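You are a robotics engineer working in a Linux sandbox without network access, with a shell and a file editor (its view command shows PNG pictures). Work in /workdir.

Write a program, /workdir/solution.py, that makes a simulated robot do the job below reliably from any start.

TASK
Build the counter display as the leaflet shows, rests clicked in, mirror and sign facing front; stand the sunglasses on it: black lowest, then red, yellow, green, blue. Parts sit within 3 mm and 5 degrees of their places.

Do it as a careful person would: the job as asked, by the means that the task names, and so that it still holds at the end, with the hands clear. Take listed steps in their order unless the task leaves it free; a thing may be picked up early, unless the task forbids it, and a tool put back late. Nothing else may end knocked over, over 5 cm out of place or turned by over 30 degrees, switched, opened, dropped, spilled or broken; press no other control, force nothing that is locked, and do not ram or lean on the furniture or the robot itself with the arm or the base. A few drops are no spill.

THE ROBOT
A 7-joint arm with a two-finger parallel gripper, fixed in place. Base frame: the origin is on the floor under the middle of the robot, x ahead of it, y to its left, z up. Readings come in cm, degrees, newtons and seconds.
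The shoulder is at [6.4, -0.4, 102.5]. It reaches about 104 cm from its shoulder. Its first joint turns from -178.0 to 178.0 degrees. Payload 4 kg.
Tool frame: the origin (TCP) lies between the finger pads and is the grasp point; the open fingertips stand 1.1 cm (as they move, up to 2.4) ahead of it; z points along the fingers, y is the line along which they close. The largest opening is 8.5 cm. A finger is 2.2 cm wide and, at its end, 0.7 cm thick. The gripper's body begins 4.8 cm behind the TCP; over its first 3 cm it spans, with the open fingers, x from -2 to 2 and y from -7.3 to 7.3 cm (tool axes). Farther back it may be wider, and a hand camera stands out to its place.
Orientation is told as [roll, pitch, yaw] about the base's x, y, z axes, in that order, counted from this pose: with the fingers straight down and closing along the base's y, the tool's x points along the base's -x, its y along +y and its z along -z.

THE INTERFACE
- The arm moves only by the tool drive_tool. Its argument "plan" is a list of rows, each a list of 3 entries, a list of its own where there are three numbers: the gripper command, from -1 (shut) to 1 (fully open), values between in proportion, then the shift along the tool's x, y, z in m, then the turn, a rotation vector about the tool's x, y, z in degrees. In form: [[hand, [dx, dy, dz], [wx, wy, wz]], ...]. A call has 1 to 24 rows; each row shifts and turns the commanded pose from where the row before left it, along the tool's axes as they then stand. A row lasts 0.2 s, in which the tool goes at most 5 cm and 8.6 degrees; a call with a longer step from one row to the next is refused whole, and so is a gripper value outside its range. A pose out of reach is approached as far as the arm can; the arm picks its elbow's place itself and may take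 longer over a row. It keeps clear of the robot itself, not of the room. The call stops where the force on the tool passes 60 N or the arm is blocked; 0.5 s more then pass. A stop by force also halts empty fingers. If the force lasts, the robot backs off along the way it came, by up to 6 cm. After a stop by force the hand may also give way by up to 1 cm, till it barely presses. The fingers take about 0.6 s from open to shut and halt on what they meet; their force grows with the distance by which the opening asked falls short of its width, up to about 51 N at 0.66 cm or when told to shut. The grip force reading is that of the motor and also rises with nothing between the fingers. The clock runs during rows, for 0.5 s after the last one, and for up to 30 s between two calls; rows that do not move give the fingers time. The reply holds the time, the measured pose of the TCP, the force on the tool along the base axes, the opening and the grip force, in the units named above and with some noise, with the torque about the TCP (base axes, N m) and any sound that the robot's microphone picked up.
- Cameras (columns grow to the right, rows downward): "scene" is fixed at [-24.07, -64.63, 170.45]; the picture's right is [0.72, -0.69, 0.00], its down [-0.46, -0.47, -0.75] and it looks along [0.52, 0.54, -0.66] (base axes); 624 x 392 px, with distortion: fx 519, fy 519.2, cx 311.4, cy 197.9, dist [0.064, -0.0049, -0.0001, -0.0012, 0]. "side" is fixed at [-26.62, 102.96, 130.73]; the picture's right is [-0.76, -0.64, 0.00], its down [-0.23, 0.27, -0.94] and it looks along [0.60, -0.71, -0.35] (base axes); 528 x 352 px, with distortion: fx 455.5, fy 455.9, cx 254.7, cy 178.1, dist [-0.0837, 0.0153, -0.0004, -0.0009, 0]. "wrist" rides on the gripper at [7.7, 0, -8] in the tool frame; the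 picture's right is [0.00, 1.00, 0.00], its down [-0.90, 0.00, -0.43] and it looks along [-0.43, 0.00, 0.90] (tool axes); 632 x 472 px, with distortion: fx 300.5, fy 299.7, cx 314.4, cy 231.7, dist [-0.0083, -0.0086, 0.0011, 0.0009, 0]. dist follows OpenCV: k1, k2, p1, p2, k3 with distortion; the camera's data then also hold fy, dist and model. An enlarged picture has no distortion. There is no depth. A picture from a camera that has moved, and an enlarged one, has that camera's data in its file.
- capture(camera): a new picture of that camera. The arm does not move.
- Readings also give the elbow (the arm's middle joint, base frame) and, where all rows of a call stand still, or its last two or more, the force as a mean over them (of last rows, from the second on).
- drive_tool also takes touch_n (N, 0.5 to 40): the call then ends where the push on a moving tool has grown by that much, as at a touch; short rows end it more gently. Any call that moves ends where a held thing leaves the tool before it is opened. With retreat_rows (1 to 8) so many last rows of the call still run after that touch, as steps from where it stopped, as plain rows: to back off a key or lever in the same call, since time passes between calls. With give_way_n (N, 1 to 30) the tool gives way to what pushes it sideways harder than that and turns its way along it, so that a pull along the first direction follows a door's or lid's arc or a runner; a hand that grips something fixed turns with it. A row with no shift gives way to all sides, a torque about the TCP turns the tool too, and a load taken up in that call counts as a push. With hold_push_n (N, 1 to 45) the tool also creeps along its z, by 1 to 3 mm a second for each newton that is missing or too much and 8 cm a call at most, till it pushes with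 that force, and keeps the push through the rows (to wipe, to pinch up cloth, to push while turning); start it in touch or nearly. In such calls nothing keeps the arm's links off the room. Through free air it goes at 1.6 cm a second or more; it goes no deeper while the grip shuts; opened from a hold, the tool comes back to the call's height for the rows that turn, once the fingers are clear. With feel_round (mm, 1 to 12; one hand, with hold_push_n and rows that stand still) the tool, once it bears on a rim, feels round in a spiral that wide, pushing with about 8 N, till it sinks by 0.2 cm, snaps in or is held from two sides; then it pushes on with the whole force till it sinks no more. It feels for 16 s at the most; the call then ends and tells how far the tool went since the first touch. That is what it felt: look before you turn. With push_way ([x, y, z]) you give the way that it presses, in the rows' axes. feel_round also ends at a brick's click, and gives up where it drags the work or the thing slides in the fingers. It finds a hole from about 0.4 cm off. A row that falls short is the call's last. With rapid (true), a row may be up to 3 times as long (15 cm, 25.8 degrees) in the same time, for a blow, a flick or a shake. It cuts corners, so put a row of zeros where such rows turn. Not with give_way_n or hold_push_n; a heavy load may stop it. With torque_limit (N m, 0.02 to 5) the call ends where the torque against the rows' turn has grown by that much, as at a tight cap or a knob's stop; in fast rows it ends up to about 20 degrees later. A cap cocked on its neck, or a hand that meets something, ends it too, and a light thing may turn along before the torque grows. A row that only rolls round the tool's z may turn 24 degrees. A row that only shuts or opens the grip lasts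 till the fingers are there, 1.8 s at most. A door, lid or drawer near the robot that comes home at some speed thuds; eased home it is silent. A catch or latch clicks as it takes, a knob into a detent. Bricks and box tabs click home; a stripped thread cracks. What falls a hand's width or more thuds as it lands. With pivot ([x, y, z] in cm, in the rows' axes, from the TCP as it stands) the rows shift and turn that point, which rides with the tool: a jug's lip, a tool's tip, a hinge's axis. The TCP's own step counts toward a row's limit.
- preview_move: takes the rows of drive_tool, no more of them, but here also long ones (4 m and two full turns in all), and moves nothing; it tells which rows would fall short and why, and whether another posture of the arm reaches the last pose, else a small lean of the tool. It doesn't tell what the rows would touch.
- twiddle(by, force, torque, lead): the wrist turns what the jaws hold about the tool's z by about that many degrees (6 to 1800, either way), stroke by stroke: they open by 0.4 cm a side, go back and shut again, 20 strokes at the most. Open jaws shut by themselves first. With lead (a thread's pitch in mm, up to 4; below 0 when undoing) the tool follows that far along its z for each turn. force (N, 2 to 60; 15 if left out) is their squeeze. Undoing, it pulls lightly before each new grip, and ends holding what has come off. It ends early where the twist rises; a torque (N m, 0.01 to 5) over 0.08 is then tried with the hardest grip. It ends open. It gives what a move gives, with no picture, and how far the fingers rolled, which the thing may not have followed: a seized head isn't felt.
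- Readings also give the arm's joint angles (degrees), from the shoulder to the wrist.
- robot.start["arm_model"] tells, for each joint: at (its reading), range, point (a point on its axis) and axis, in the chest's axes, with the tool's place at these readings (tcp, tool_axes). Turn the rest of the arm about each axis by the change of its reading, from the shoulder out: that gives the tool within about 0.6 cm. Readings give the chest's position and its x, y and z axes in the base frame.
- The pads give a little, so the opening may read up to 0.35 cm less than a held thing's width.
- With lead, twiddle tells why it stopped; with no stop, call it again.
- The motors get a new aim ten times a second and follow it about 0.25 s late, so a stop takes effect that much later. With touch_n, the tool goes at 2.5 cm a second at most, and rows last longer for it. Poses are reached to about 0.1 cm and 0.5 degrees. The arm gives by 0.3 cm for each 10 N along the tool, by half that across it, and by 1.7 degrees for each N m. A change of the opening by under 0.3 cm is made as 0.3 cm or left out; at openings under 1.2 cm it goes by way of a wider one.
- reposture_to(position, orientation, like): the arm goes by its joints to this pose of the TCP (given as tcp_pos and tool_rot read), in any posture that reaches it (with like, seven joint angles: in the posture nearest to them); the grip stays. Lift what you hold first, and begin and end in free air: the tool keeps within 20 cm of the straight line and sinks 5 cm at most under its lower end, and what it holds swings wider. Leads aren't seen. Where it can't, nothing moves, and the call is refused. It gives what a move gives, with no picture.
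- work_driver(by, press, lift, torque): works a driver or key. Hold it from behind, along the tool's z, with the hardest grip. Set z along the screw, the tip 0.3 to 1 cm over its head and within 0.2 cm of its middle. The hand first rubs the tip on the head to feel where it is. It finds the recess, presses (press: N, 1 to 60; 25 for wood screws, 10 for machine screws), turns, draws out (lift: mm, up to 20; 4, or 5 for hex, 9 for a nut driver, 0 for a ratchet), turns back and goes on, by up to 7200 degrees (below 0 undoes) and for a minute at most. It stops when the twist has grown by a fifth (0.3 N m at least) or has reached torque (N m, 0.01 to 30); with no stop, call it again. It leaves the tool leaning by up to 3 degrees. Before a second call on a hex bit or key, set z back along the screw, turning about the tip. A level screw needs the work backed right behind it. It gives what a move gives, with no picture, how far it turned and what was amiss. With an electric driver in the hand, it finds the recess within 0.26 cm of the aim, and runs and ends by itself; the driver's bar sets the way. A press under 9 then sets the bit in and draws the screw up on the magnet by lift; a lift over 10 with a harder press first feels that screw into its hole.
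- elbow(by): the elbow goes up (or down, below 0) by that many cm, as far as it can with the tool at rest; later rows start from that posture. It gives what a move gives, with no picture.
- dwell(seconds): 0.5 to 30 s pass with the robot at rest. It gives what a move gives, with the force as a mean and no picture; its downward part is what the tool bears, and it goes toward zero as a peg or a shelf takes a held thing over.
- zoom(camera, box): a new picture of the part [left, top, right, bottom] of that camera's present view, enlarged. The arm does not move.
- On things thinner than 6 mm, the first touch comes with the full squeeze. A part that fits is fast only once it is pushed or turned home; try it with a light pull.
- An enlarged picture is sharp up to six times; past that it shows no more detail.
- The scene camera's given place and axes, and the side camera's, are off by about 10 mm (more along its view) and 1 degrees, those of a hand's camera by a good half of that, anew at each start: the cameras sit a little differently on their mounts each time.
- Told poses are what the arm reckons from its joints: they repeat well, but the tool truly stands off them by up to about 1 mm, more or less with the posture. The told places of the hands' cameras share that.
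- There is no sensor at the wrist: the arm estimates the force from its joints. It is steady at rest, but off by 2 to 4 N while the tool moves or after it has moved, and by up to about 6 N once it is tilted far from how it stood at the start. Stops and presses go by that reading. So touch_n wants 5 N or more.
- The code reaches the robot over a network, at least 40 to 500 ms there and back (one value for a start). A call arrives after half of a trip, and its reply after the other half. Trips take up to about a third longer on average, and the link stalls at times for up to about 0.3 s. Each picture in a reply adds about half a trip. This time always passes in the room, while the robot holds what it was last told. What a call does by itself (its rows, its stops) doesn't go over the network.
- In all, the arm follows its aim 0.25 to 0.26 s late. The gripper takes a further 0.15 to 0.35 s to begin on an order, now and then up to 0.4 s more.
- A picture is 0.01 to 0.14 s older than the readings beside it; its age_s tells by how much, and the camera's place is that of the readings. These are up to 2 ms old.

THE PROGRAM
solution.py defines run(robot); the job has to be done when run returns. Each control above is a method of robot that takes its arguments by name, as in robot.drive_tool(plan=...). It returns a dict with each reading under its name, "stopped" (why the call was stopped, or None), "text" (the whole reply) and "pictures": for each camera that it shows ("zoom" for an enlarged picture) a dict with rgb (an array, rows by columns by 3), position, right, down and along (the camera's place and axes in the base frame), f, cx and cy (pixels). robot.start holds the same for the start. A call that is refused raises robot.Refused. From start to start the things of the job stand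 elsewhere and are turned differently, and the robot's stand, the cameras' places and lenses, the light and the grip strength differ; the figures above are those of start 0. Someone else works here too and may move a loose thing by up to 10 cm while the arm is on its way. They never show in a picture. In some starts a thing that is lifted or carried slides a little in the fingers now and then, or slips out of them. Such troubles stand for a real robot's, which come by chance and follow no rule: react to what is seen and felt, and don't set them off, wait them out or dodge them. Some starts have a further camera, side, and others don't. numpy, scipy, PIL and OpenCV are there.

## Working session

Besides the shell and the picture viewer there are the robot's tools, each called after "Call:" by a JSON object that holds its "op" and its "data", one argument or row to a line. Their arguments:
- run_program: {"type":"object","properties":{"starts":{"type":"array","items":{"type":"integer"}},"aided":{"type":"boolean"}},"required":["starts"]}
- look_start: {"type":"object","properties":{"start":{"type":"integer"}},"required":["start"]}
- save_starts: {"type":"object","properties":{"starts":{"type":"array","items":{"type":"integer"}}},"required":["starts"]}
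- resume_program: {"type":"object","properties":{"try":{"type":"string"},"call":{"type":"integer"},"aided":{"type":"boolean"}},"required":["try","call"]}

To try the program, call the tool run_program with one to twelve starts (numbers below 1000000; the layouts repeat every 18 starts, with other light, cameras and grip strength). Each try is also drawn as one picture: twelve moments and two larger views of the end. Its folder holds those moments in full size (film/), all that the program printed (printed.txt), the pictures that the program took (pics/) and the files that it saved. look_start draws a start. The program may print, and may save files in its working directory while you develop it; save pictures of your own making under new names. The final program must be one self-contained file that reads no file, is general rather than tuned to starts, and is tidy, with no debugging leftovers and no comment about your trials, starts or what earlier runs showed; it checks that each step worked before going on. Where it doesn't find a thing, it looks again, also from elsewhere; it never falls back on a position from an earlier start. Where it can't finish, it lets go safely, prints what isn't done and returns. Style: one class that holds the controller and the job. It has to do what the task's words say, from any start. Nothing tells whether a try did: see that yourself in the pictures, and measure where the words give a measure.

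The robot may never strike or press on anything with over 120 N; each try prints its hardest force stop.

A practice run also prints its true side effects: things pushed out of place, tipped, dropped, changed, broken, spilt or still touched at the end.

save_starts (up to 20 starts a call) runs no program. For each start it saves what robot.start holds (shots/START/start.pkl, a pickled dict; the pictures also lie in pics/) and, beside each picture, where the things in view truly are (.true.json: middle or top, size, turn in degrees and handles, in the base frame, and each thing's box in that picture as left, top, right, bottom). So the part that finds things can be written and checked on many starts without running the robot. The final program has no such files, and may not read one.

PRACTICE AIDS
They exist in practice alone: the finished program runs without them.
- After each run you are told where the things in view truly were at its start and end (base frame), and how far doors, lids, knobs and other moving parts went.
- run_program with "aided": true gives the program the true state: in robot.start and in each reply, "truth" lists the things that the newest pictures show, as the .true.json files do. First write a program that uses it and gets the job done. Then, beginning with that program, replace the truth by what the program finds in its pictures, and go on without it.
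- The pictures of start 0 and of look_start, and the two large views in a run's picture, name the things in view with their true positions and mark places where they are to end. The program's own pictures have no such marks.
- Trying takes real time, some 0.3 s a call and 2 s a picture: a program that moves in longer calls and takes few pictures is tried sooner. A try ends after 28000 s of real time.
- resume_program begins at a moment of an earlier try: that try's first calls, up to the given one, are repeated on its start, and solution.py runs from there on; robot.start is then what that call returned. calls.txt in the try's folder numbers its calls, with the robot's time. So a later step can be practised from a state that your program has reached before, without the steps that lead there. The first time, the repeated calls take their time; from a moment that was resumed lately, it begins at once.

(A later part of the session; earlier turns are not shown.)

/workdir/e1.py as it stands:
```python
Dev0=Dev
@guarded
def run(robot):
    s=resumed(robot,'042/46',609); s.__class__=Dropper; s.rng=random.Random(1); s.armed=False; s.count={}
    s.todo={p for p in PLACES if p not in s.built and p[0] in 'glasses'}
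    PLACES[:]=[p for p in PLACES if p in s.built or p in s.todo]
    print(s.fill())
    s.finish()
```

```bash
cd /workdir && grep -v "far s" runs/045_start46/log.txt | grep -E "DROP|GAVE|MOVE|search|STOCK|stock|picked False|seated (False|None)|seen.*False" | cut -c1-165 | head -70
```

```text
MOVE t610 c392 glasses 0 from [2.72 -25.17 -0.05 | -0.0 4.0 -0.3] grip 1.3 [ 0.25 -3.6   3.75] dir [ 0.  0. -1.] cam [-0. -1.  0.] tilts 2 3 cost 0.0 
DROP c401 glasses 0 row 2 of 13 [-6.44 -18.79 8.31 | -0.1 0.6 -0.5] w 0.0
  stock not glasses False 0.31/0.30 652 [-0.24 -0.03 -0.02 | 0.0 1.0 -0.3] 
  search glasses black  v4 39s [-6.36 -24.44 -0.12 | -2.1 -9.0 8.1]  hunch[-6.36 -24.44 -0.12 | -2.1 -9.0 8.1]
  search glasses green  v4 24s [-9.36 -25.09 0.12 | 1.1 -6.6 -2.3]  hunch[-9.36 -25.09 0.12 | 1.1 -6.6 -2.3]
STOCK True 3 v4
  stock glasses black [-6.36 -24.44 -0.12 | -2.1 -9.0 8.1] 
  stock glasses green [-9.36 -25.09 0.12 | 1.1 -6.6 -2.3] 
  search glasses black close v7 70s None  hunch[19.11 -10.53 0.64 | -30.0 -32.6 -139.7]
  search glasses green close v10 27s [-9.20 -25.17 0.16 | 0.3 -8.9 -2.4]  hunch[-9.20 -25.17 0.16 | 0.3 -8.9 -2.4]
  stock not glasses False 0.03/0.02 1017 [0.09 -0.01 0.01 | 0.0 0.2 -0.2] 
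  search glasses black  v16 68s [-5.83 -24.76 0.14 | 4.5 -15.8 8.3]  hunch[-5.83 -24.76 0.14 | 4.5 -15.8 8.3]
STOCK True 9 v16
  stock glasses black [-5.83 -24.76 0.14 | 4.5 -15.8 8.3] 
  search glasses black close v19 76s None  hunch[-8.91 -24.68 0.54 | 22.0 -47.6 162.3]
NO MOVE ('glasses', 0)
  stock not glasses False 0.03/0.03 419 [0.05 -0.03 0.00 | 0.0 0.2 -0.1] 
  search glasses black  v25 40s [-5.67 -23.74 -0.06 | 4.5 -19.3 7.3]  hunch[-5.67 -23.74 -0.06 | 4.5 -19.3 7.3]
STOCK True 6 v25
  stock glasses black [-5.67 -23.74 -0.06 | 4.5 -19.3 7.3] 
  search glasses black close v28 77s None  hunch[-8.76 -24.74 0.85 | 22.7 -43.1 163.7]
NO MOVE ('glasses', 0)
GAVE UP glasses 0
MOVE t904 c459 glasses 1 from [-15.25 -25.14 0.10 | 0.0 4.6 -0.3] grip 1.3 [ 0.25 -3.6   3.75] dir [ 0.  0. -1.] cam [-0. -1.  0.] tilts 2 3 cost 0.0 
DROP c469 glasses 1 row 1 of 11 [-14.09 -22.26 11.15 | -0.0 1.5 -0.3] w 0.0
STOCK True 3 v32
  stock glasses red [-15.16 -25.19 0.08 | -0.0 3.2 2.1] 
MOVE t966 c477 glasses 1 from [-15.16 -25.19 0.08 | -0.0 3.2 2.1] grip 1.3 [ 0.25 -3.6   3.75] dir [ 0.  0. -1.] cam [-0. -1.  0.] tilts 2 3 cost 0.0 
MOVE t997 c500 glasses 2 from [8.72 -25.13 0.11 | 0.3 5.6 0.8] grip 1.3 [ 0.25 -3.6   3.75] dir [ 0.  0. -1.] cam [-0. -1.  0.] tilts 2 3 cost 0.0 
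DROP c507 glasses 2 row 4 of 14 [5.85 -17.43 17.83 | -0.1 1.6 -0.2] w 0.0
  search glasses yellow  v40 33s [9.16 -26.21 0.85 | -0.0 -58.8 -20.6]  hunch[9.16 -26.21 0.85 | -0.0 -58.8 -20.6]
STOCK True 3 v40
  stock glasses yellow [9.16 -26.21 0.85 | -0.0 -58.8 -20.6] 
  search glasses yellow close v43 39s [8.85 -26.08 0.30 | 1.4 -50.6 -22.2]  hunch[8.85 -26.08 0.30 | 1.4 -50.6 -22.2]
   seated False 0.59/0.34 535 [-0.04 -0.01 0.96 | -0.1 3.6 -0.1] 
MOVE t1102 c531 glasses 2 from [8.85 -26.08 0.30 | 1.4 -50.6 -22.2] grip 1.3 [0.25 3.42 3.77] dir [ 0.   -0.17 -0.98] cam [-0. -1.  0.] tilts 0 3 cost 2.0 
MOVE t1163 c561 glasses 3 from [-9.20 -25.14 0.11 | 0.4 -8.3 -2.0] grip 1.3 [ 0.25 -3.6   3.75] dir [ 0.  0. -1.] cam [-0. -1.  0.] tilts 2 3 cost 0.0 
DROP c568 glasses 3 row 1 of 13 [-9.11 -25.29 14.33 | 0.5 -11.2 -2.6] w 0.0
  search glasses green  v55 37s [-9.71 -24.74 -0.04 | 6.0 4.5 15.9]  hunch[-9.71 -24.74 -0.04 | 6.0 4.5 15.9]
STOCK True 3 v55
  stock glasses green [-9.71 -24.74 -0.04 | 6.0 4.5 15.9] 
  search glasses green close v58 48s [-9.64 -24.99 0.03 | 0.3 4.7 14.9]  hunch[-9.64 -24.99 0.03 | 0.3 4.7 14.9]
MOVE t1230 c582 glasses 3 from [-9.64 -24.99 0.03 | 0.3 4.7 14.9] grip 1.3 [ 0.25 -3.6   3.75] dir [ 0.  0. -1.] cam [-0. -1.  0.] tilts 2 3 cost 0.0 
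   picked False w 2.99 F [ 1.6 -1.9 -0.5]
STOCK True 3 v62
MOVE t1278 c593 glasses 3 from [-9.61 -25.00 0.04 | 0.2 4.3 14.9] grip 1.3 [ 0.25 -3.6   3.75] dir [ 0.  0. -1.] cam [0. 1. 0.] tilts 2 3 cost 0.0 
   picked False w 2.99 F [ 0.9 -0.9  0.1]
STOCK True 3 v66
MOVE t1305 c606 glasses 3 from [-9.68 -24.94 0.05 | -0.1 3.4 13.9] grip 1.3 [0.25 3.6  3.75] dir [ 0.  0. -1.] cam [-0. -1.  0.] tilts 2 3 cost 0.0 
   picked False w 2.99 F [ 1.1 -2.9 -1.8]
STOCK True 3 v70
MOVE t1330 c618 glasses 3 from [-9.60 -25.00 0.04 | -0.2 2.6 13.7] grip 1.3 [0.25 3.6  3.75] dir [ 0.  0. -1.] cam [0. 1. 0.] tilts 2 3 cost 0.0 
MOVE t1365 c641 glasses 4 from [-3.08 -25.18 0.14 | 0.1 0.8 2.3] grip 0.4 [-0.23  3.    4.52] dir [ 0.  0. -1.] cam [-0. -1.  0.] tilts 2 7 cost 9.4 
DROP c649 glasses 4 row 7 of 15 [-1.19 -8.82 19.30 | -0.0 -5.1 1.0] w 0.0
  search glasses blue  v78 21s [1.43 -13.95 1.62 | 135.9 -84.3 -86.0]  hunch[1.43 -13.95 1.62 | 135.9 -84.3 -86.0]
STOCK True 3 v78
  stock glasses blue [1.43 -13.95 1.62 | 135.9 -84.3 -86.0] 
  search glasses blue close v81 28s [1.45 -14.02 1.66 | 138.2 -83.8 -88.7]  hunch[1.45 -14.02 1.66 | 138.2 -83.8 -88.7]
   seated False 0.71/0.64 235 [0.13 -0.00 1.18 | 0.1 -1.3 -0.1] 
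   seated False 0.58/0.31 533 [-0.03 -0.06 0.96 | -0.2 3.3 0.3] 
MOVE t1461 c675 glasses 4 from [1.45 -14.02 1.66 | 138.2 -83.8 -88.7] grip 4.82396046264615 [-0.39 -3.6   2.41] dir [-1.    0.   -0.01] cam [-0. -1.  0.] tilts 0 0 c
STOCK True 3 v93
MOVE t1511 c703 glasses 4 from [-15.27 35.59 0.40 | 31.4 -88.7 38.4] grip 1.05 [0.28 5.69 3.87] dir [ 0.   -0.82 -0.57] cam [-0. -1.  1.] tilts 0 0 cost 34.4 stage [
  stock not glasses False 0.37/0.31 557 [-0.21 -0.12 -0.08 | -0.2 0.7 3.1] 
  search glasses blue  v99 17s [-17.46 -25.39 0.04 | 0.4 46.1 5.4]  hunch[-17.46 -25.39 0.04 | 0.4 46.1 5.4]
STOCK True 3 v99
  stock glasses blue [-17.46 -25.39 0.04 | 0.4 46.1 5.4] 
  search glasses blue close v102 37s [-17.43 -25.45 0.07 | 0.4 44.0 5.6]  hunch[-17.43 -25.45 0.07 | 0.4 44.0 5.6]
MOVE t1604 c740 glasses 4 from [-17.43 -25.45 0.07 | 0.4 44.0 5.6] grip 0.4 [-0.23  3.    4.52] dir [ 0.  0. -1.] cam [-0. -1.  0.] tilts 0 7 cost 9.3 
```

```bash
cd /workdir && ls && wc -l src/*.py && cat build.sh mkd.sh
```

```text
build.sh
calls.py
devhook.py
dims1.py
dims2.py
dims3.py
dropruns.txt
drops.py
dv.py
e1.py
e2.py
ed.py
fitlib.py
g0.py
hs.py
lg.sh
lib0.py
lib1.py
mk.sh
mkd.sh
mont.py
p1.py
p2.py
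p3.py
p4.py
p5.py
p6.py
p7.py
p8.py
p9.py
par1.json
par2.json
par3.json
pics
pl.py
resume.py
runs
sh.py
shots
sil.py
solution.py
solution_036.py
src
src_017
src_029
src_034
src_036
src_042
src_pre38
st.py
start0
t.py
t1.py
t10.py
t11.py
t12.py
t13.py
t14.py
t15.py
t16.py
t17.py
t18.py
t19.py
t2.py
t20.py
t21.py
t22.py
t23.py
t24.py
t25.py
t26.py
t27.py
t28.py
t29.py
t3.py
t30.py
t4.py
t5.py
t6.py
t7.py
t8.py
t9.py
tab.py
tn.py
topng.py
v
xm.py
   181 src/a_geo.py
   330 src/b_parts.py
   420 src/c_vis.py
   296 src/d_ctl.py
   873 src/e_job.py
  2100 total
#!/bin/bash
cd /workdir; cat src/a_geo.py src/b_parts.py src/c_vis.py src/d_ctl.py src/e_job.py "$@" > solution.py; python3 -c "import solution"
#!/bin/bash
# mkd.sh RUN T SEED NAME... : resume, and let go of each named part once on its way
R=$1; T=$2; S=$3; shift 3
cat > e1.py <<EOT
Dev0=Dev
@guarded
def run(robot):
    s=resumed(robot,'$R',$T); s.__class__=Dropper; s.rng=random.Random($S); s.armed=False; s.count={}
    s.todo={p for p in PLACES if p not in s.built and p[0] in '$*'}
    PLACES[:]=[p for p in PLACES if p in s.built or p in s.todo]
    print(s.fill())
    s.finish()
EOT
./build.sh devhook.py drops.py resume.py e1.py; rm -f log.txt moves.txt
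```

```bash
cd /workdir && cat src/c_vis.py
```

```text
# ---------------------------------------------------------------------------- vision

CELL = 0.25
COARSE = 4
FLAT_PLAY = (0.6, 0.6, 0.08, 0.3, 0.3, 8)
CORNERS = np.array(list(itertools.product((-1, 1), (-1, 1), (-1, 1), [1])))
INNER = np.array(list(itertools.product((-0.6, 0, 0.6), repeat=3)))
RIMS = np.linspace(*box_edges(-1, 1, -1, 1, -1, 1).swapaxes(0, 1), 9).reshape(-1, 3)


def camera_pose(picture):
    axes = np.array([picture["right"], picture["down"], picture["along"]]).T
    pose = shift(*picture["position"])
    pose[:3, :3] = Rotation.from_matrix(axes).as_matrix()
    return pose


def make_view(picture, camera, robot):
    """A pinhole picture, ready for measuring, with the boxes of the robot that may be in it."""
    told = camera_pose(picture)
    smooth = cv2.GaussianBlur(picture["rgb"].astype(np.float32), (0, 0), 0.8)
    lines = cv2.blur(smooth, (1, 5))
    grain = np.median(np.linalg.norm(lines[:, 2:] - lines[:, :-2], axis=2)) / 2
    return Record(rgb=picture["rgb"], smooth=smooth, grain=grain, told=told, pose=told @ camera.mount,
                  f=picture["f"], centre=np.array([picture["cx"], picture["cy"]]), robot=robot, camera=camera,
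                  heed=np.ones(smooth.shape[:2], np.float32))


def tones(rgb):
    """Brightness, redness and yellowness as logarithms. Shadows hardly change the last two, and
    highlights on wood hardly change the redness."""
    red, green, blue = np.moveaxis(np.log(rgb + 6), -1, 0)
    return np.stack([(red + green + blue) / 3, red - 1.5 * green + 0.5 * blue, green - blue], -1)


def likeness(rgb, tint, wood):
    """How well colours match a tint, from 0 to 1."""
    relative = tones(rgb) - wood
    inside = [np.minimum(relative - span[0::2], span[1::2] - relative) / (0.3, 0.04, 0.1) for span in tint]
    return np.clip(np.min(inside, -1).max(0) + 0.5, 0, 1)


def project(view, points):
    """Pixels and depths of points."""
    local = (points - view.pose[:3, 3]) @ view.pose[:3, :3]
    depth = np.maximum(local[..., 2], 0.1)
    return local[..., :2] / depth[..., None] * view.f + view.centre, depth


def in_picture(view, pixels, border=3):
    size = np.array(view.rgb.shape[1::-1])
    return ((pixels > border) & (pixels < size - 1 - border)).all(-1)


def sample(image, pixels):
    return cv2.remap(image, pixels.astype(np.float32), None, cv2.INTER_LINEAR,
                     borderMode=cv2.BORDER_REPLICATE)


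def visible(view, points, solids):
    pixels, depth = project(view, points)
    seen = in_picture(view, pixels) & (depth > 3)
    seen[seen] = ~hidden(view.pose[:3, 3], points[seen], np.concatenate([solids, view.robot]))
    return seen


def edge_samples(view, shape, pose, solids, spacing=6):
    """Points on the visible edges of a shape, in its frame, with their edges' directions."""
    ends, depth = project(view, apply(pose, shape.edges))
    length = np.linalg.norm(ends[:, 1] - ends[:, 0], axis=1)
    counts = np.where((length > 5) & (depth > 1).any(1), np.clip(length / spacing, 1, 250), 0)
    counts = counts.astype(int)
    edge = np.repeat(np.arange(len(counts)), counts)
    share = (np.arange(len(edge)) - np.repeat(np.cumsum(counts) - counts, counts) + 0.5)
    way = shape.edges[edge, 1] - shape.edges[edge, 0]
    points = shape.edges[edge, 0] + way * (share / counts[edge])[:, None]
    seen = visible(view, apply(pose, points), solids)
    return points[seen], way[seen] / np.linalg.norm(way[seen], axis=1, keepdims=True)


def unexplained(view, things, solids):
    """The view, with little heed paid to the edges that belong to these things."""
    heed = view.heed.copy()
    for thing in things:
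        points = edge_samples(view, thing.shape, thing.pose, solids, 3)[0]
        for pixel, depth in zip(*project(view, apply(thing.pose, points))):
            cv2.circle(heed, pixel.round().astype(int).tolist(), int(0.08 * view.f / depth + 1.5), 0.05, -1)
    return altered(view, heed=heed)


def edge_candidates(view, shape, pose, solids, reach):
    """For points on a shape's edges, the picture's edges within reach that border on its tint."""
    points, ways = edge_samples(view, shape, pose, solids)
    if not len(points):
        return None
    pixels, depth = project(view, apply(pose, points))
    along = project(view, apply(pose, points + 0.01 * ways))[0] - pixels
    along /= np.maximum(np.linalg.norm(along, axis=1, keepdims=True), 1e-9)
    across = along[:, ::-1] * (-1, 1)
    span = int(np.clip(reach * view.f / np.median(depth), 3, 70)) + 3
    steps = np.arange(-span, span + 1)
    line = pixels[:, None] + steps[:, None] * across[:, None]
    profile = sum(sample(view.smooth, line + offset * along[:, None])
                  for offset in (-2.4, -1.2, 0, 1.2, 2.4)) / 5
    slope = np.linalg.norm(profile[:, 3:-1] - profile[:, 1:-3], axis=2) / 2
    before, here, after = slope[:, :-2], slope[:, 1:-1], slope[:, 2:]
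    contrast = (here - 2 * view.grain) / (profile[:, 3:-3].mean(2) + 25)
    peak = (here > before) & (here >= after) & (contrast > 0.008)
    offsets = steps[3:-3] + 0.5 * (before - after) / np.minimum(before - 2 * here + after, -1e-9)
    strength = np.where(peak, np.clip(contrast / 0.08, 0.05, 1) ** 0.7, 0) * sample(view.heed, line[:, 3:-3])
    if view.camera.wood is not None:
        match = likeness(profile, shape.tint, view.camera.wood)
        left, right = np.maximum(match[:, :-6], match[:, 1:-5]), np.maximum(match[:, 5:-1], match[:, 6:])
        eye, aside = view.pose[:3, 3], across @ view.pose[:3, :2].T * (2 * depth / view.f)[:, None]
        body = [hidden(eye, 2 * (apply(pose, points) + way) - eye, pose @ shape.solids, 0)[:, None]
                for way in (-aside, aside)]
        outline = np.where(body[0], left * (1 - 0.75 * right), right * (1 - 0.75 * left))
        strength *= 0.04 + 0.96 * np.where(body[0] == body[1], np.maximum(left, right), outline)
    return Record(view=view, points=points, pixels=pixels, across=across, strength=strength,
                  offsets=np.where(peak, offsets, 0), scale=depth / view.f)


def edge_pull(found, pose, blur):
    """Normal equations for a small move of the shape (first six) and of the camera (last six),
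    and for each edge point how well an edge of the picture bears it out."""
    view = found.view
    world = apply(pose, found.points)
    pixels, depth = project(view, world)
    miss = found.offsets - ((pixels - found.pixels) * found.across).sum(1)[:, None]
    sigma = np.maximum(blur / found.scale, 0.9)[:, None]
    share = found.strength * np.exp(-0.5 * (miss / sigma) ** 2)
    share /= share.sum(1, keepdims=True) + 0.12
    weight = share.sum(1)
    normal = np.c_[found.across, -((pixels - view.centre) * found.across).sum(1) / view.f]
    own = normal @ view.pose[:3, :3].T @ pose[:3, :3]
    local = (world - view.pose[:3, 3]) @ view.pose[:3, :3]
    slopes = np.c_[own, np.cross(found.points, own), -normal, -np.cross(local, normal)]
    trust = 0.15 / (0.05 ** 2 + found.scale ** 2 + blur ** 2)
    pull = (share * miss).sum(1) * depth / view.f
    return slopes.T @ (slopes * (weight * trust)[:, None]), slopes.T @ (pull * trust), weight, own


def twist(vector):
    return shift(*vector[:3]) @ spin(vector[3:])


def untwist(pose):
    return np.r_[pose[:3, 3], rotation_vector(pose)]


def stiffness(play, frame=np.eye(4)):
    """The information matrix of a guess that may be off by so many cm and degrees, along and
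    about the axes of a frame that is given in the guess's own."""
    back = inverse(frame)
    change = np.kron(np.eye(2), back[:3, :3])
    change[:3, 3:] = np.cross(back[:3, 3], back[:3, :3].T).T
    return change.T @ np.diag(1 / np.r_[play[:3], np.radians(play[3:])] ** 2) @ change


def level_stiffness(play, shape, pose):
    """The same, with the play counted along level axes through the middle of the shape."""
    middle = apply(pose, shape.edges.reshape(-1, 3)).mean(0)
    return stiffness(play, inverse(pose) @ shift(*middle))


def gather(views, shapes, pose, solids, reach):
    solids = np.concatenate([solids] + [pose @ shape.solids for shape in shapes])
    found = [edge_candidates(view, shape, pose, solids, reach) for view in views for shape in shapes]
    return [item for item in found if item]


def fit(views, shapes, guess, prior, solids, reach=0.4):
    """The pose near the guess at which the shapes' edges lie on those of the pictures, with the
    share of visible edge that was found and the number of visible edge points."""
    pose = guess
    for distance in (reach, min(reach, max(reach / 2.5, 0.2)), 0.1):
        found = gather(views, shapes, pose, solids, distance)
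        if not found:
            return Record(pose=guess, support=0.0, weakest=0.0, count=0)
        for blur in np.geomspace(distance / 2, distance / 5, 6):
            pulls = [edge_pull(item, pose, blur) for item in found]
            information = prior + sum(pull[0][:6, :6] for pull in pulls)
            push = sum(pull[1][:6] for pull in pulls) - prior @ untwist(inverse(guess) @ pose)
            pose = pose @ twist(np.linalg.solve(information, push))
    weights, normals = (np.concatenate([pull[index] for pull in pulls]) for index in (2, 3))
    normals /= np.linalg.norm(normals, axis=1, keepdims=True)
    weakest = eigvalsh(normals.T * weights @ normals + 2 * weights.mean() * np.eye(3),
                       normals.T @ normals + 2 * np.eye(3))[0]
    return Record(pose=pose, support=weights.mean(), weakest=weakest, count=len(weights))


def best_of(finds):
    return max(finds, key=lambda found: found.support + found.weakest)


def evidence(found):
    """Ranks fits that show different edges of a shape: each edge point counts for or against."""
    return (found.support + found.weakest / 2 - 0.4) * found.count


def hunt(views, shape, pose, prior, solids, tries=30):
    """The best of many fits that begin anywhere within the prior's play round a pose."""
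    draws = np.random.default_rng(0).multivariate_normal(np.zeros(6), np.linalg.inv(prior), tries)
    return best_of(fit(views, [shape], pose @ twist(draw), prior, solids, 0.8) for draw in draws)


def calibrate(views, shapes, guess, solids, mount, reaches, rise):
    """Finds the camera's true seat on the hand, and the pose of level shapes whose height is
    known to within rise, from several views."""
    pose, pulls = guess, []
    prior = np.diag(1 / np.r_[5, 5, rise, np.radians([0.01, 0.01, 5]), [0.4] * 3, np.radians([0.6] * 3)] ** 2)
    for distance in reaches:
        for view in views:
            view.pose = view.told @ mount
        found = gather(views, shapes, pose, solids, distance)
        for blur in np.geomspace(distance / 2, distance / 5, 6):
            pulls = [edge_pull(item, pose, blur) for item in found]
            offset = np.r_[untwist(inverse(guess) @ pose), untwist(mount)]
            step = np.linalg.solve(prior + sum(pull[0] for pull in pulls),
                                   sum(pull[1] for pull in pulls) - prior @ offset)
            pose, mount = pose @ twist(step[:6]), mount @ twist(step[6:])
            for view in views:
                view.pose = view.told @ mount
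    return pose, mount, np.concatenate([pull[2] for pull in pulls] + [[0]]).mean()


def on_plane(view, pixels, height):
    """Where the rays through these pixels meet the level plane at this height."""
    rays = np.c_[(pixels - view.centre) / view.f, np.ones(len(pixels))] @ view.pose[:3, :3].T
    eye = view.pose[:3, 3]
    return eye + rays * ((height - eye[2]) / np.minimum(rays[:, 2], -0.05))[:, None]


def uncovered(view, solids):
    """A mask of the pixels that neither the solids nor the robot cover."""
    free = np.ones(view.rgb.shape[:2], np.uint8)
    for corners in np.concatenate([solids, view.robot])[:, :3] @ CORNERS.T:
        outline, distance = project(view, corners.T)
        if distance.min() > 1:
            cv2.fillConvexPoly(free, cv2.convexHull(outline.round().astype(np.int32)), 0)
    return free


def base_guesses(view):
    """Poses of the dark, colourless rectangles in a view that have the base's proportions."""
    bright, _, yellow = np.moveaxis(tones(cv2.GaussianBlur(view.smooth, (0, 0), 1.5)), -1, 0)
    free = cv2.erode(uncovered(view, view.robot), np.ones((9, 9), np.uint8))
    eye, guesses = view.pose[:3, 3], []
    for darker, paler in itertools.product((0.35, 0.6, 0.85, 1.1), (0.12, 0.25)):
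        mask = (bright < np.percentile(bright, 70) - darker) & (yellow < np.percentile(yellow, 90) - paler)
        mask = cv2.morphologyEx(mask * free, cv2.MORPH_OPEN, np.ones((9, 9), np.uint8))
        for contour in cv2.findContours(mask, cv2.RETR_EXTERNAL, cv2.CHAIN_APPROX_NONE)[0]:
            pixels = contour[:, 0].astype(float)
            if cv2.contourArea(contour) < 3000 or not in_picture(view, pixels).all():
                continue
            flat = on_plane(view, pixels, eye[2] - 50)[:, :2].astype(np.float32)
            middle, size, angle = cv2.minAreaRect(flat)
            if not 1.35 < max(size) / min(size) < 1.75 or cv2.contourArea(flat) < 0.8 * np.prod(size):
                continue
            angle = (angle + (90 if size[0] < size[1] else 0) + 90) % 180 - 90
            centre = eye + (np.r_[middle, eye[2] - 50] - eye) * np.sqrt(29 * 19 / np.prod(size))
            guesses.append(shift(*centre) @ turn("z", angle) @ inverse(BASE_SEAT))
    return guesses


def plan_view(views, frame, height, tint, solids):
    """A map of how well the level plane at this height in the frame matches the tint, leaving out
    what the solids hide or cover. Gives the map, the weights and the place of each cell."""
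    cells = np.stack(np.meshgrid(np.arange(-24, 22, CELL), np.arange(-50, 50, CELL), [height],
                                 indexing="ij"), -1)[:, :, 0]
    total, weight = np.zeros((2,) + cells.shape[:2], np.float32)
    for view in views:
        pixels, depth = project(view, apply(frame, cells))
        seen = sample(uncovered(view, solids), pixels) * in_picture(view, pixels) * (view.f / depth) ** 2
        total += seen * likeness(sample(view.smooth, pixels), tint, view.camera.wood)
        weight += seen
    return total / np.maximum(weight, 1e-6), weight > 0, cells


def flat_guesses(views, frame, shape, stance, solids, limit):
    """Poses at which a part that lies on the frame's floor in this stance would fill a patch of its tint."""
    corners = (stance @ shape.solids)[:, :3] @ CORNERS.T
    match, seen, cells = plan_view(views, frame, 0.55 * corners[:, 2].max(), shape.body, solids)
    match = np.where(seen, match, 0.25).astype(np.float32)
    radius = np.linalg.norm(corners[:, :2], axis=1).max()
    half = int(radius / CELL) + 4
    best, angles = np.zeros_like(match), np.zeros_like(match)
    for angle in np.linspace(0, 360, 4 * int(2.5 * radius + 2), endpoint=False):
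        inside = np.zeros((2 * half + 1,) * 2, np.uint8)
        for box in turn("z", angle)[:2, :3] @ corners:
            outline = (16 * (box.T[:, ::-1] / CELL + half)).astype(np.int32)
            cv2.fillConvexPoly(inside, cv2.convexHull(outline), 1, shift=4)
        ring = cv2.dilate(inside, np.ones((5, 5), np.uint8)) - inside
        score = cv2.filter2D(match, -1, inside / inside.sum() - 0.6 * ring / ring.sum())
        angles[score > best] = angle
        best = np.maximum(best, score)
    best[(np.abs(cells[..., 0] + 1.5) > 18.5) | (np.abs(cells[..., 1]) > 43)] = 0
    top = (best == cv2.dilate(best, np.ones((9, 9), np.uint8))) & (best > 0.3)
    peaks = sorted(zip(*np.nonzero(top)), key=lambda cell: -best[cell])[:limit]
    return [frame @ shift(*cells[cell][:2], 0) @ turn("z", angles[cell] + flip) @ stance
            for cell in peaks for flip in (0, 180)]


def colours_at(view, points):
    return sample(view.smooth, project(view, points)[0][None])[0] if len(points) else np.zeros((0, 3))


def tint_at(view, points, tint):
    return likeness(colours_at(view, points), tint, view.camera.wood)


def agreement(view, pans, things, solids_without):
    """For each small turn of the camera, how well the things show their tints where they should."""
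    scores = np.zeros(len(pans))
    for thing in things:
        points = np.concatenate([apply(thing.pose @ box, RIMS) for box in grown(thing.shape.solids, -0.3)])
        points = points[visible(view, points, solids_without(thing))]
        if len(points) > 20:
            local = apply(inverse(view.pose), points)
            turned = apply(view.pose, (local @ np.array(pans)[:, :3, :3]).reshape(-1, 3))
            pixels = project(view, turned)[0].reshape(len(pans), -1, 2)
            scores += likeness(sample(view.smooth, pixels), thing.shape.tint, view.camera.wood).mean(1)
    return scores


def surplus(view, tint, solids, breadth):
    """For a coarse grid of pixels: how much better they match the tint than their surroundings of
    this breadth and the known solid behind them do, and the depth of that solid."""
    match = likeness(view.smooth[::COARSE, ::COARSE], tint, view.camera.wood)
    pixels = COARSE * np.indices(match.shape).reshape(2, -1).T[:, ::-1]
    ends = apply(view.pose, np.c_[(pixels - view.centre) / view.f, np.ones(len(pixels))])
    depths = np.array([first_hit(view.pose[:3, 3], ends, solid[None]) for solid in [*solids, *view.robot]])
    owner, depth = depths.argmin(0).reshape(match.shape), depths.min(0).reshape(match.shape)
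    span = int(breadth * view.f / np.median(depth[np.isfinite(depth)]) / COARSE)
    broad = cv2.morphologyEx(match, cv2.MORPH_OPEN, np.ones((span, span), np.uint8))
    gain = np.zeros_like(match)
    for index in np.unique(owner[np.isfinite(depth)]):
        own = (owner == index) & np.isfinite(depth)
        gain[own] = match[own] - np.maximum(broad[own], max(match[own].mean(), 0.5))
    return np.dstack([gain, np.minimum(depth, 1e3)]).astype(np.float32)


def skin_of(shape, count, random):
    """Points spread evenly over a shape's faces, with the faces' normals."""
    faces = [(box, axis, side) for box in shape.solids for axis in range(3) for side in (-1, 1)]
    areas = np.array([abs(np.linalg.det(box)) / np.linalg.norm(box[:3, axis]) for box, axis, _ in faces])
    points, normals = [], []
    for index in np.searchsorted(np.cumsum(areas) / areas.sum(), (np.arange(count) + 0.5) / count):
        box, axis, side = faces[index]
        points.append(apply(box, np.insert(random.uniform(-1, 1, 2), axis, side)))
        normals.append(side * box[:3, axis] / np.linalg.norm(box[:3, axis]))
    return np.array(points), np.array(normals)


def loose_guesses(views, frame, shape, solids):
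    """Poses, at any height and slant, at which a shape would best cover a patch of its tint that
    the known solids don't account for. Random first guesses are improved by random steps."""
    def gains(view, known, points):
        pixels, depth = project(view, points)
        gain, behind = np.moveaxis(sample(known, pixels / COARSE), -1, 0)
        return gain * (depth < behind + 0.3) * in_picture(view, pixels)

    def scores(poses):
        axes = poses[:, :3, :3].swapaxes(1, 2)
        points, facing, total = skin @ axes + poses[:, None, :3, 3], normals @ axes, 0
        for view, known in zip(views, maps):
            rays = view.pose[:3, 3] - points
            area = np.maximum((rays * facing).sum(-1), 0) / np.linalg.norm(rays, axis=-1)
            total += (area * gains(view, known, points)).sum(1)
        return total

    def placed(places, turns):
        poses = np.tile(np.eye(4), (len(places), 1, 1))
        poses[:, :3, 3], poses[:, :3, :3] = places, Rotation.from_rotvec(turns).as_matrix()
        return poses

    random = np.random.default_rng(0)
    skin, normals = skin_of(shape, 120, random)
    breadth = max(6, np.median(np.ptp(skin, axis=0)))
    maps = [surplus(view, shape.body, solids, breadth) for view in views]
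    if len(shape.body) > len(shape.tint):
        for view, known in zip(views, maps):
            known[..., 0] += 3 * np.maximum(surplus(view, shape.tint, solids, breadth)[..., 0], 0)
    middle = (skin.min(0) + skin.max(0)) / 2
    skin -= middle
    spots = apply(frame, random.uniform((-20, -44, 0), (18, 44, 22), (1000, 400, 3)))
    merit = sum(gains(view, known, spots) for view, known in zip(views, maps))
    spots = spots.reshape(-1, 3)[np.argsort(-merit.ravel())[:500]].repeat(16, 0)
    poses = placed(spots, Rotation.random(len(spots), 0).as_rotvec())
    arms = np.sqrt(skin.var(0).sum() - skin.var(0))
    for size, kept in zip(np.geomspace(1.0, 0.1, 24), np.geomspace(80, 12, 24).astype(int)):
        poses = poses[np.argsort(-scores(poses))[:kept]]
        steps = random.normal(0, size, (kept * 30, 6)) * (random.random((kept * 30, 6)) < 0.5)
        steps[::30] = 0
        trials = poses.repeat(30, 0) @ placed(steps[:, :3], steps[:, 3:] / arms)
        poses = trials[30 * np.arange(kept) + scores(trials).reshape(kept, 30).argmax(1)]
    distinct = []
    for pose in poses[np.argsort(-scores(poses))]:
        if all(max(np.divide(difference(pose, other), (1, 20))) > 1 for other in distinct):
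            distinct.append(pose)
    return [pose @ shift(*-middle) for pose in distinct[:4]]


def flipped(shape, pose):
    """A pose, and those in which the shape is turned over about one of its axes."""
    return [pose] + [pose @ about(shape.pivot, turn(axis, 180)) for axis in "zyx"]


def filling(views, shape, pose, solids):
    """How well the pictures show the shape's tint where its body would be."""
    points = np.concatenate([apply(pose @ box, INNER) for box in shape.solids])
    bulk = np.repeat(np.abs(np.linalg.det(shape.solids)), len(INNER))
    total = weight = 0.0
    for view in views:
        seen = visible(view, points, solids)
        total += tint_at(view, points[seen], shape.body) @ bulk[seen]
        weight += bulk[seen].sum()
    return total / max(weight, 1e-9)
```

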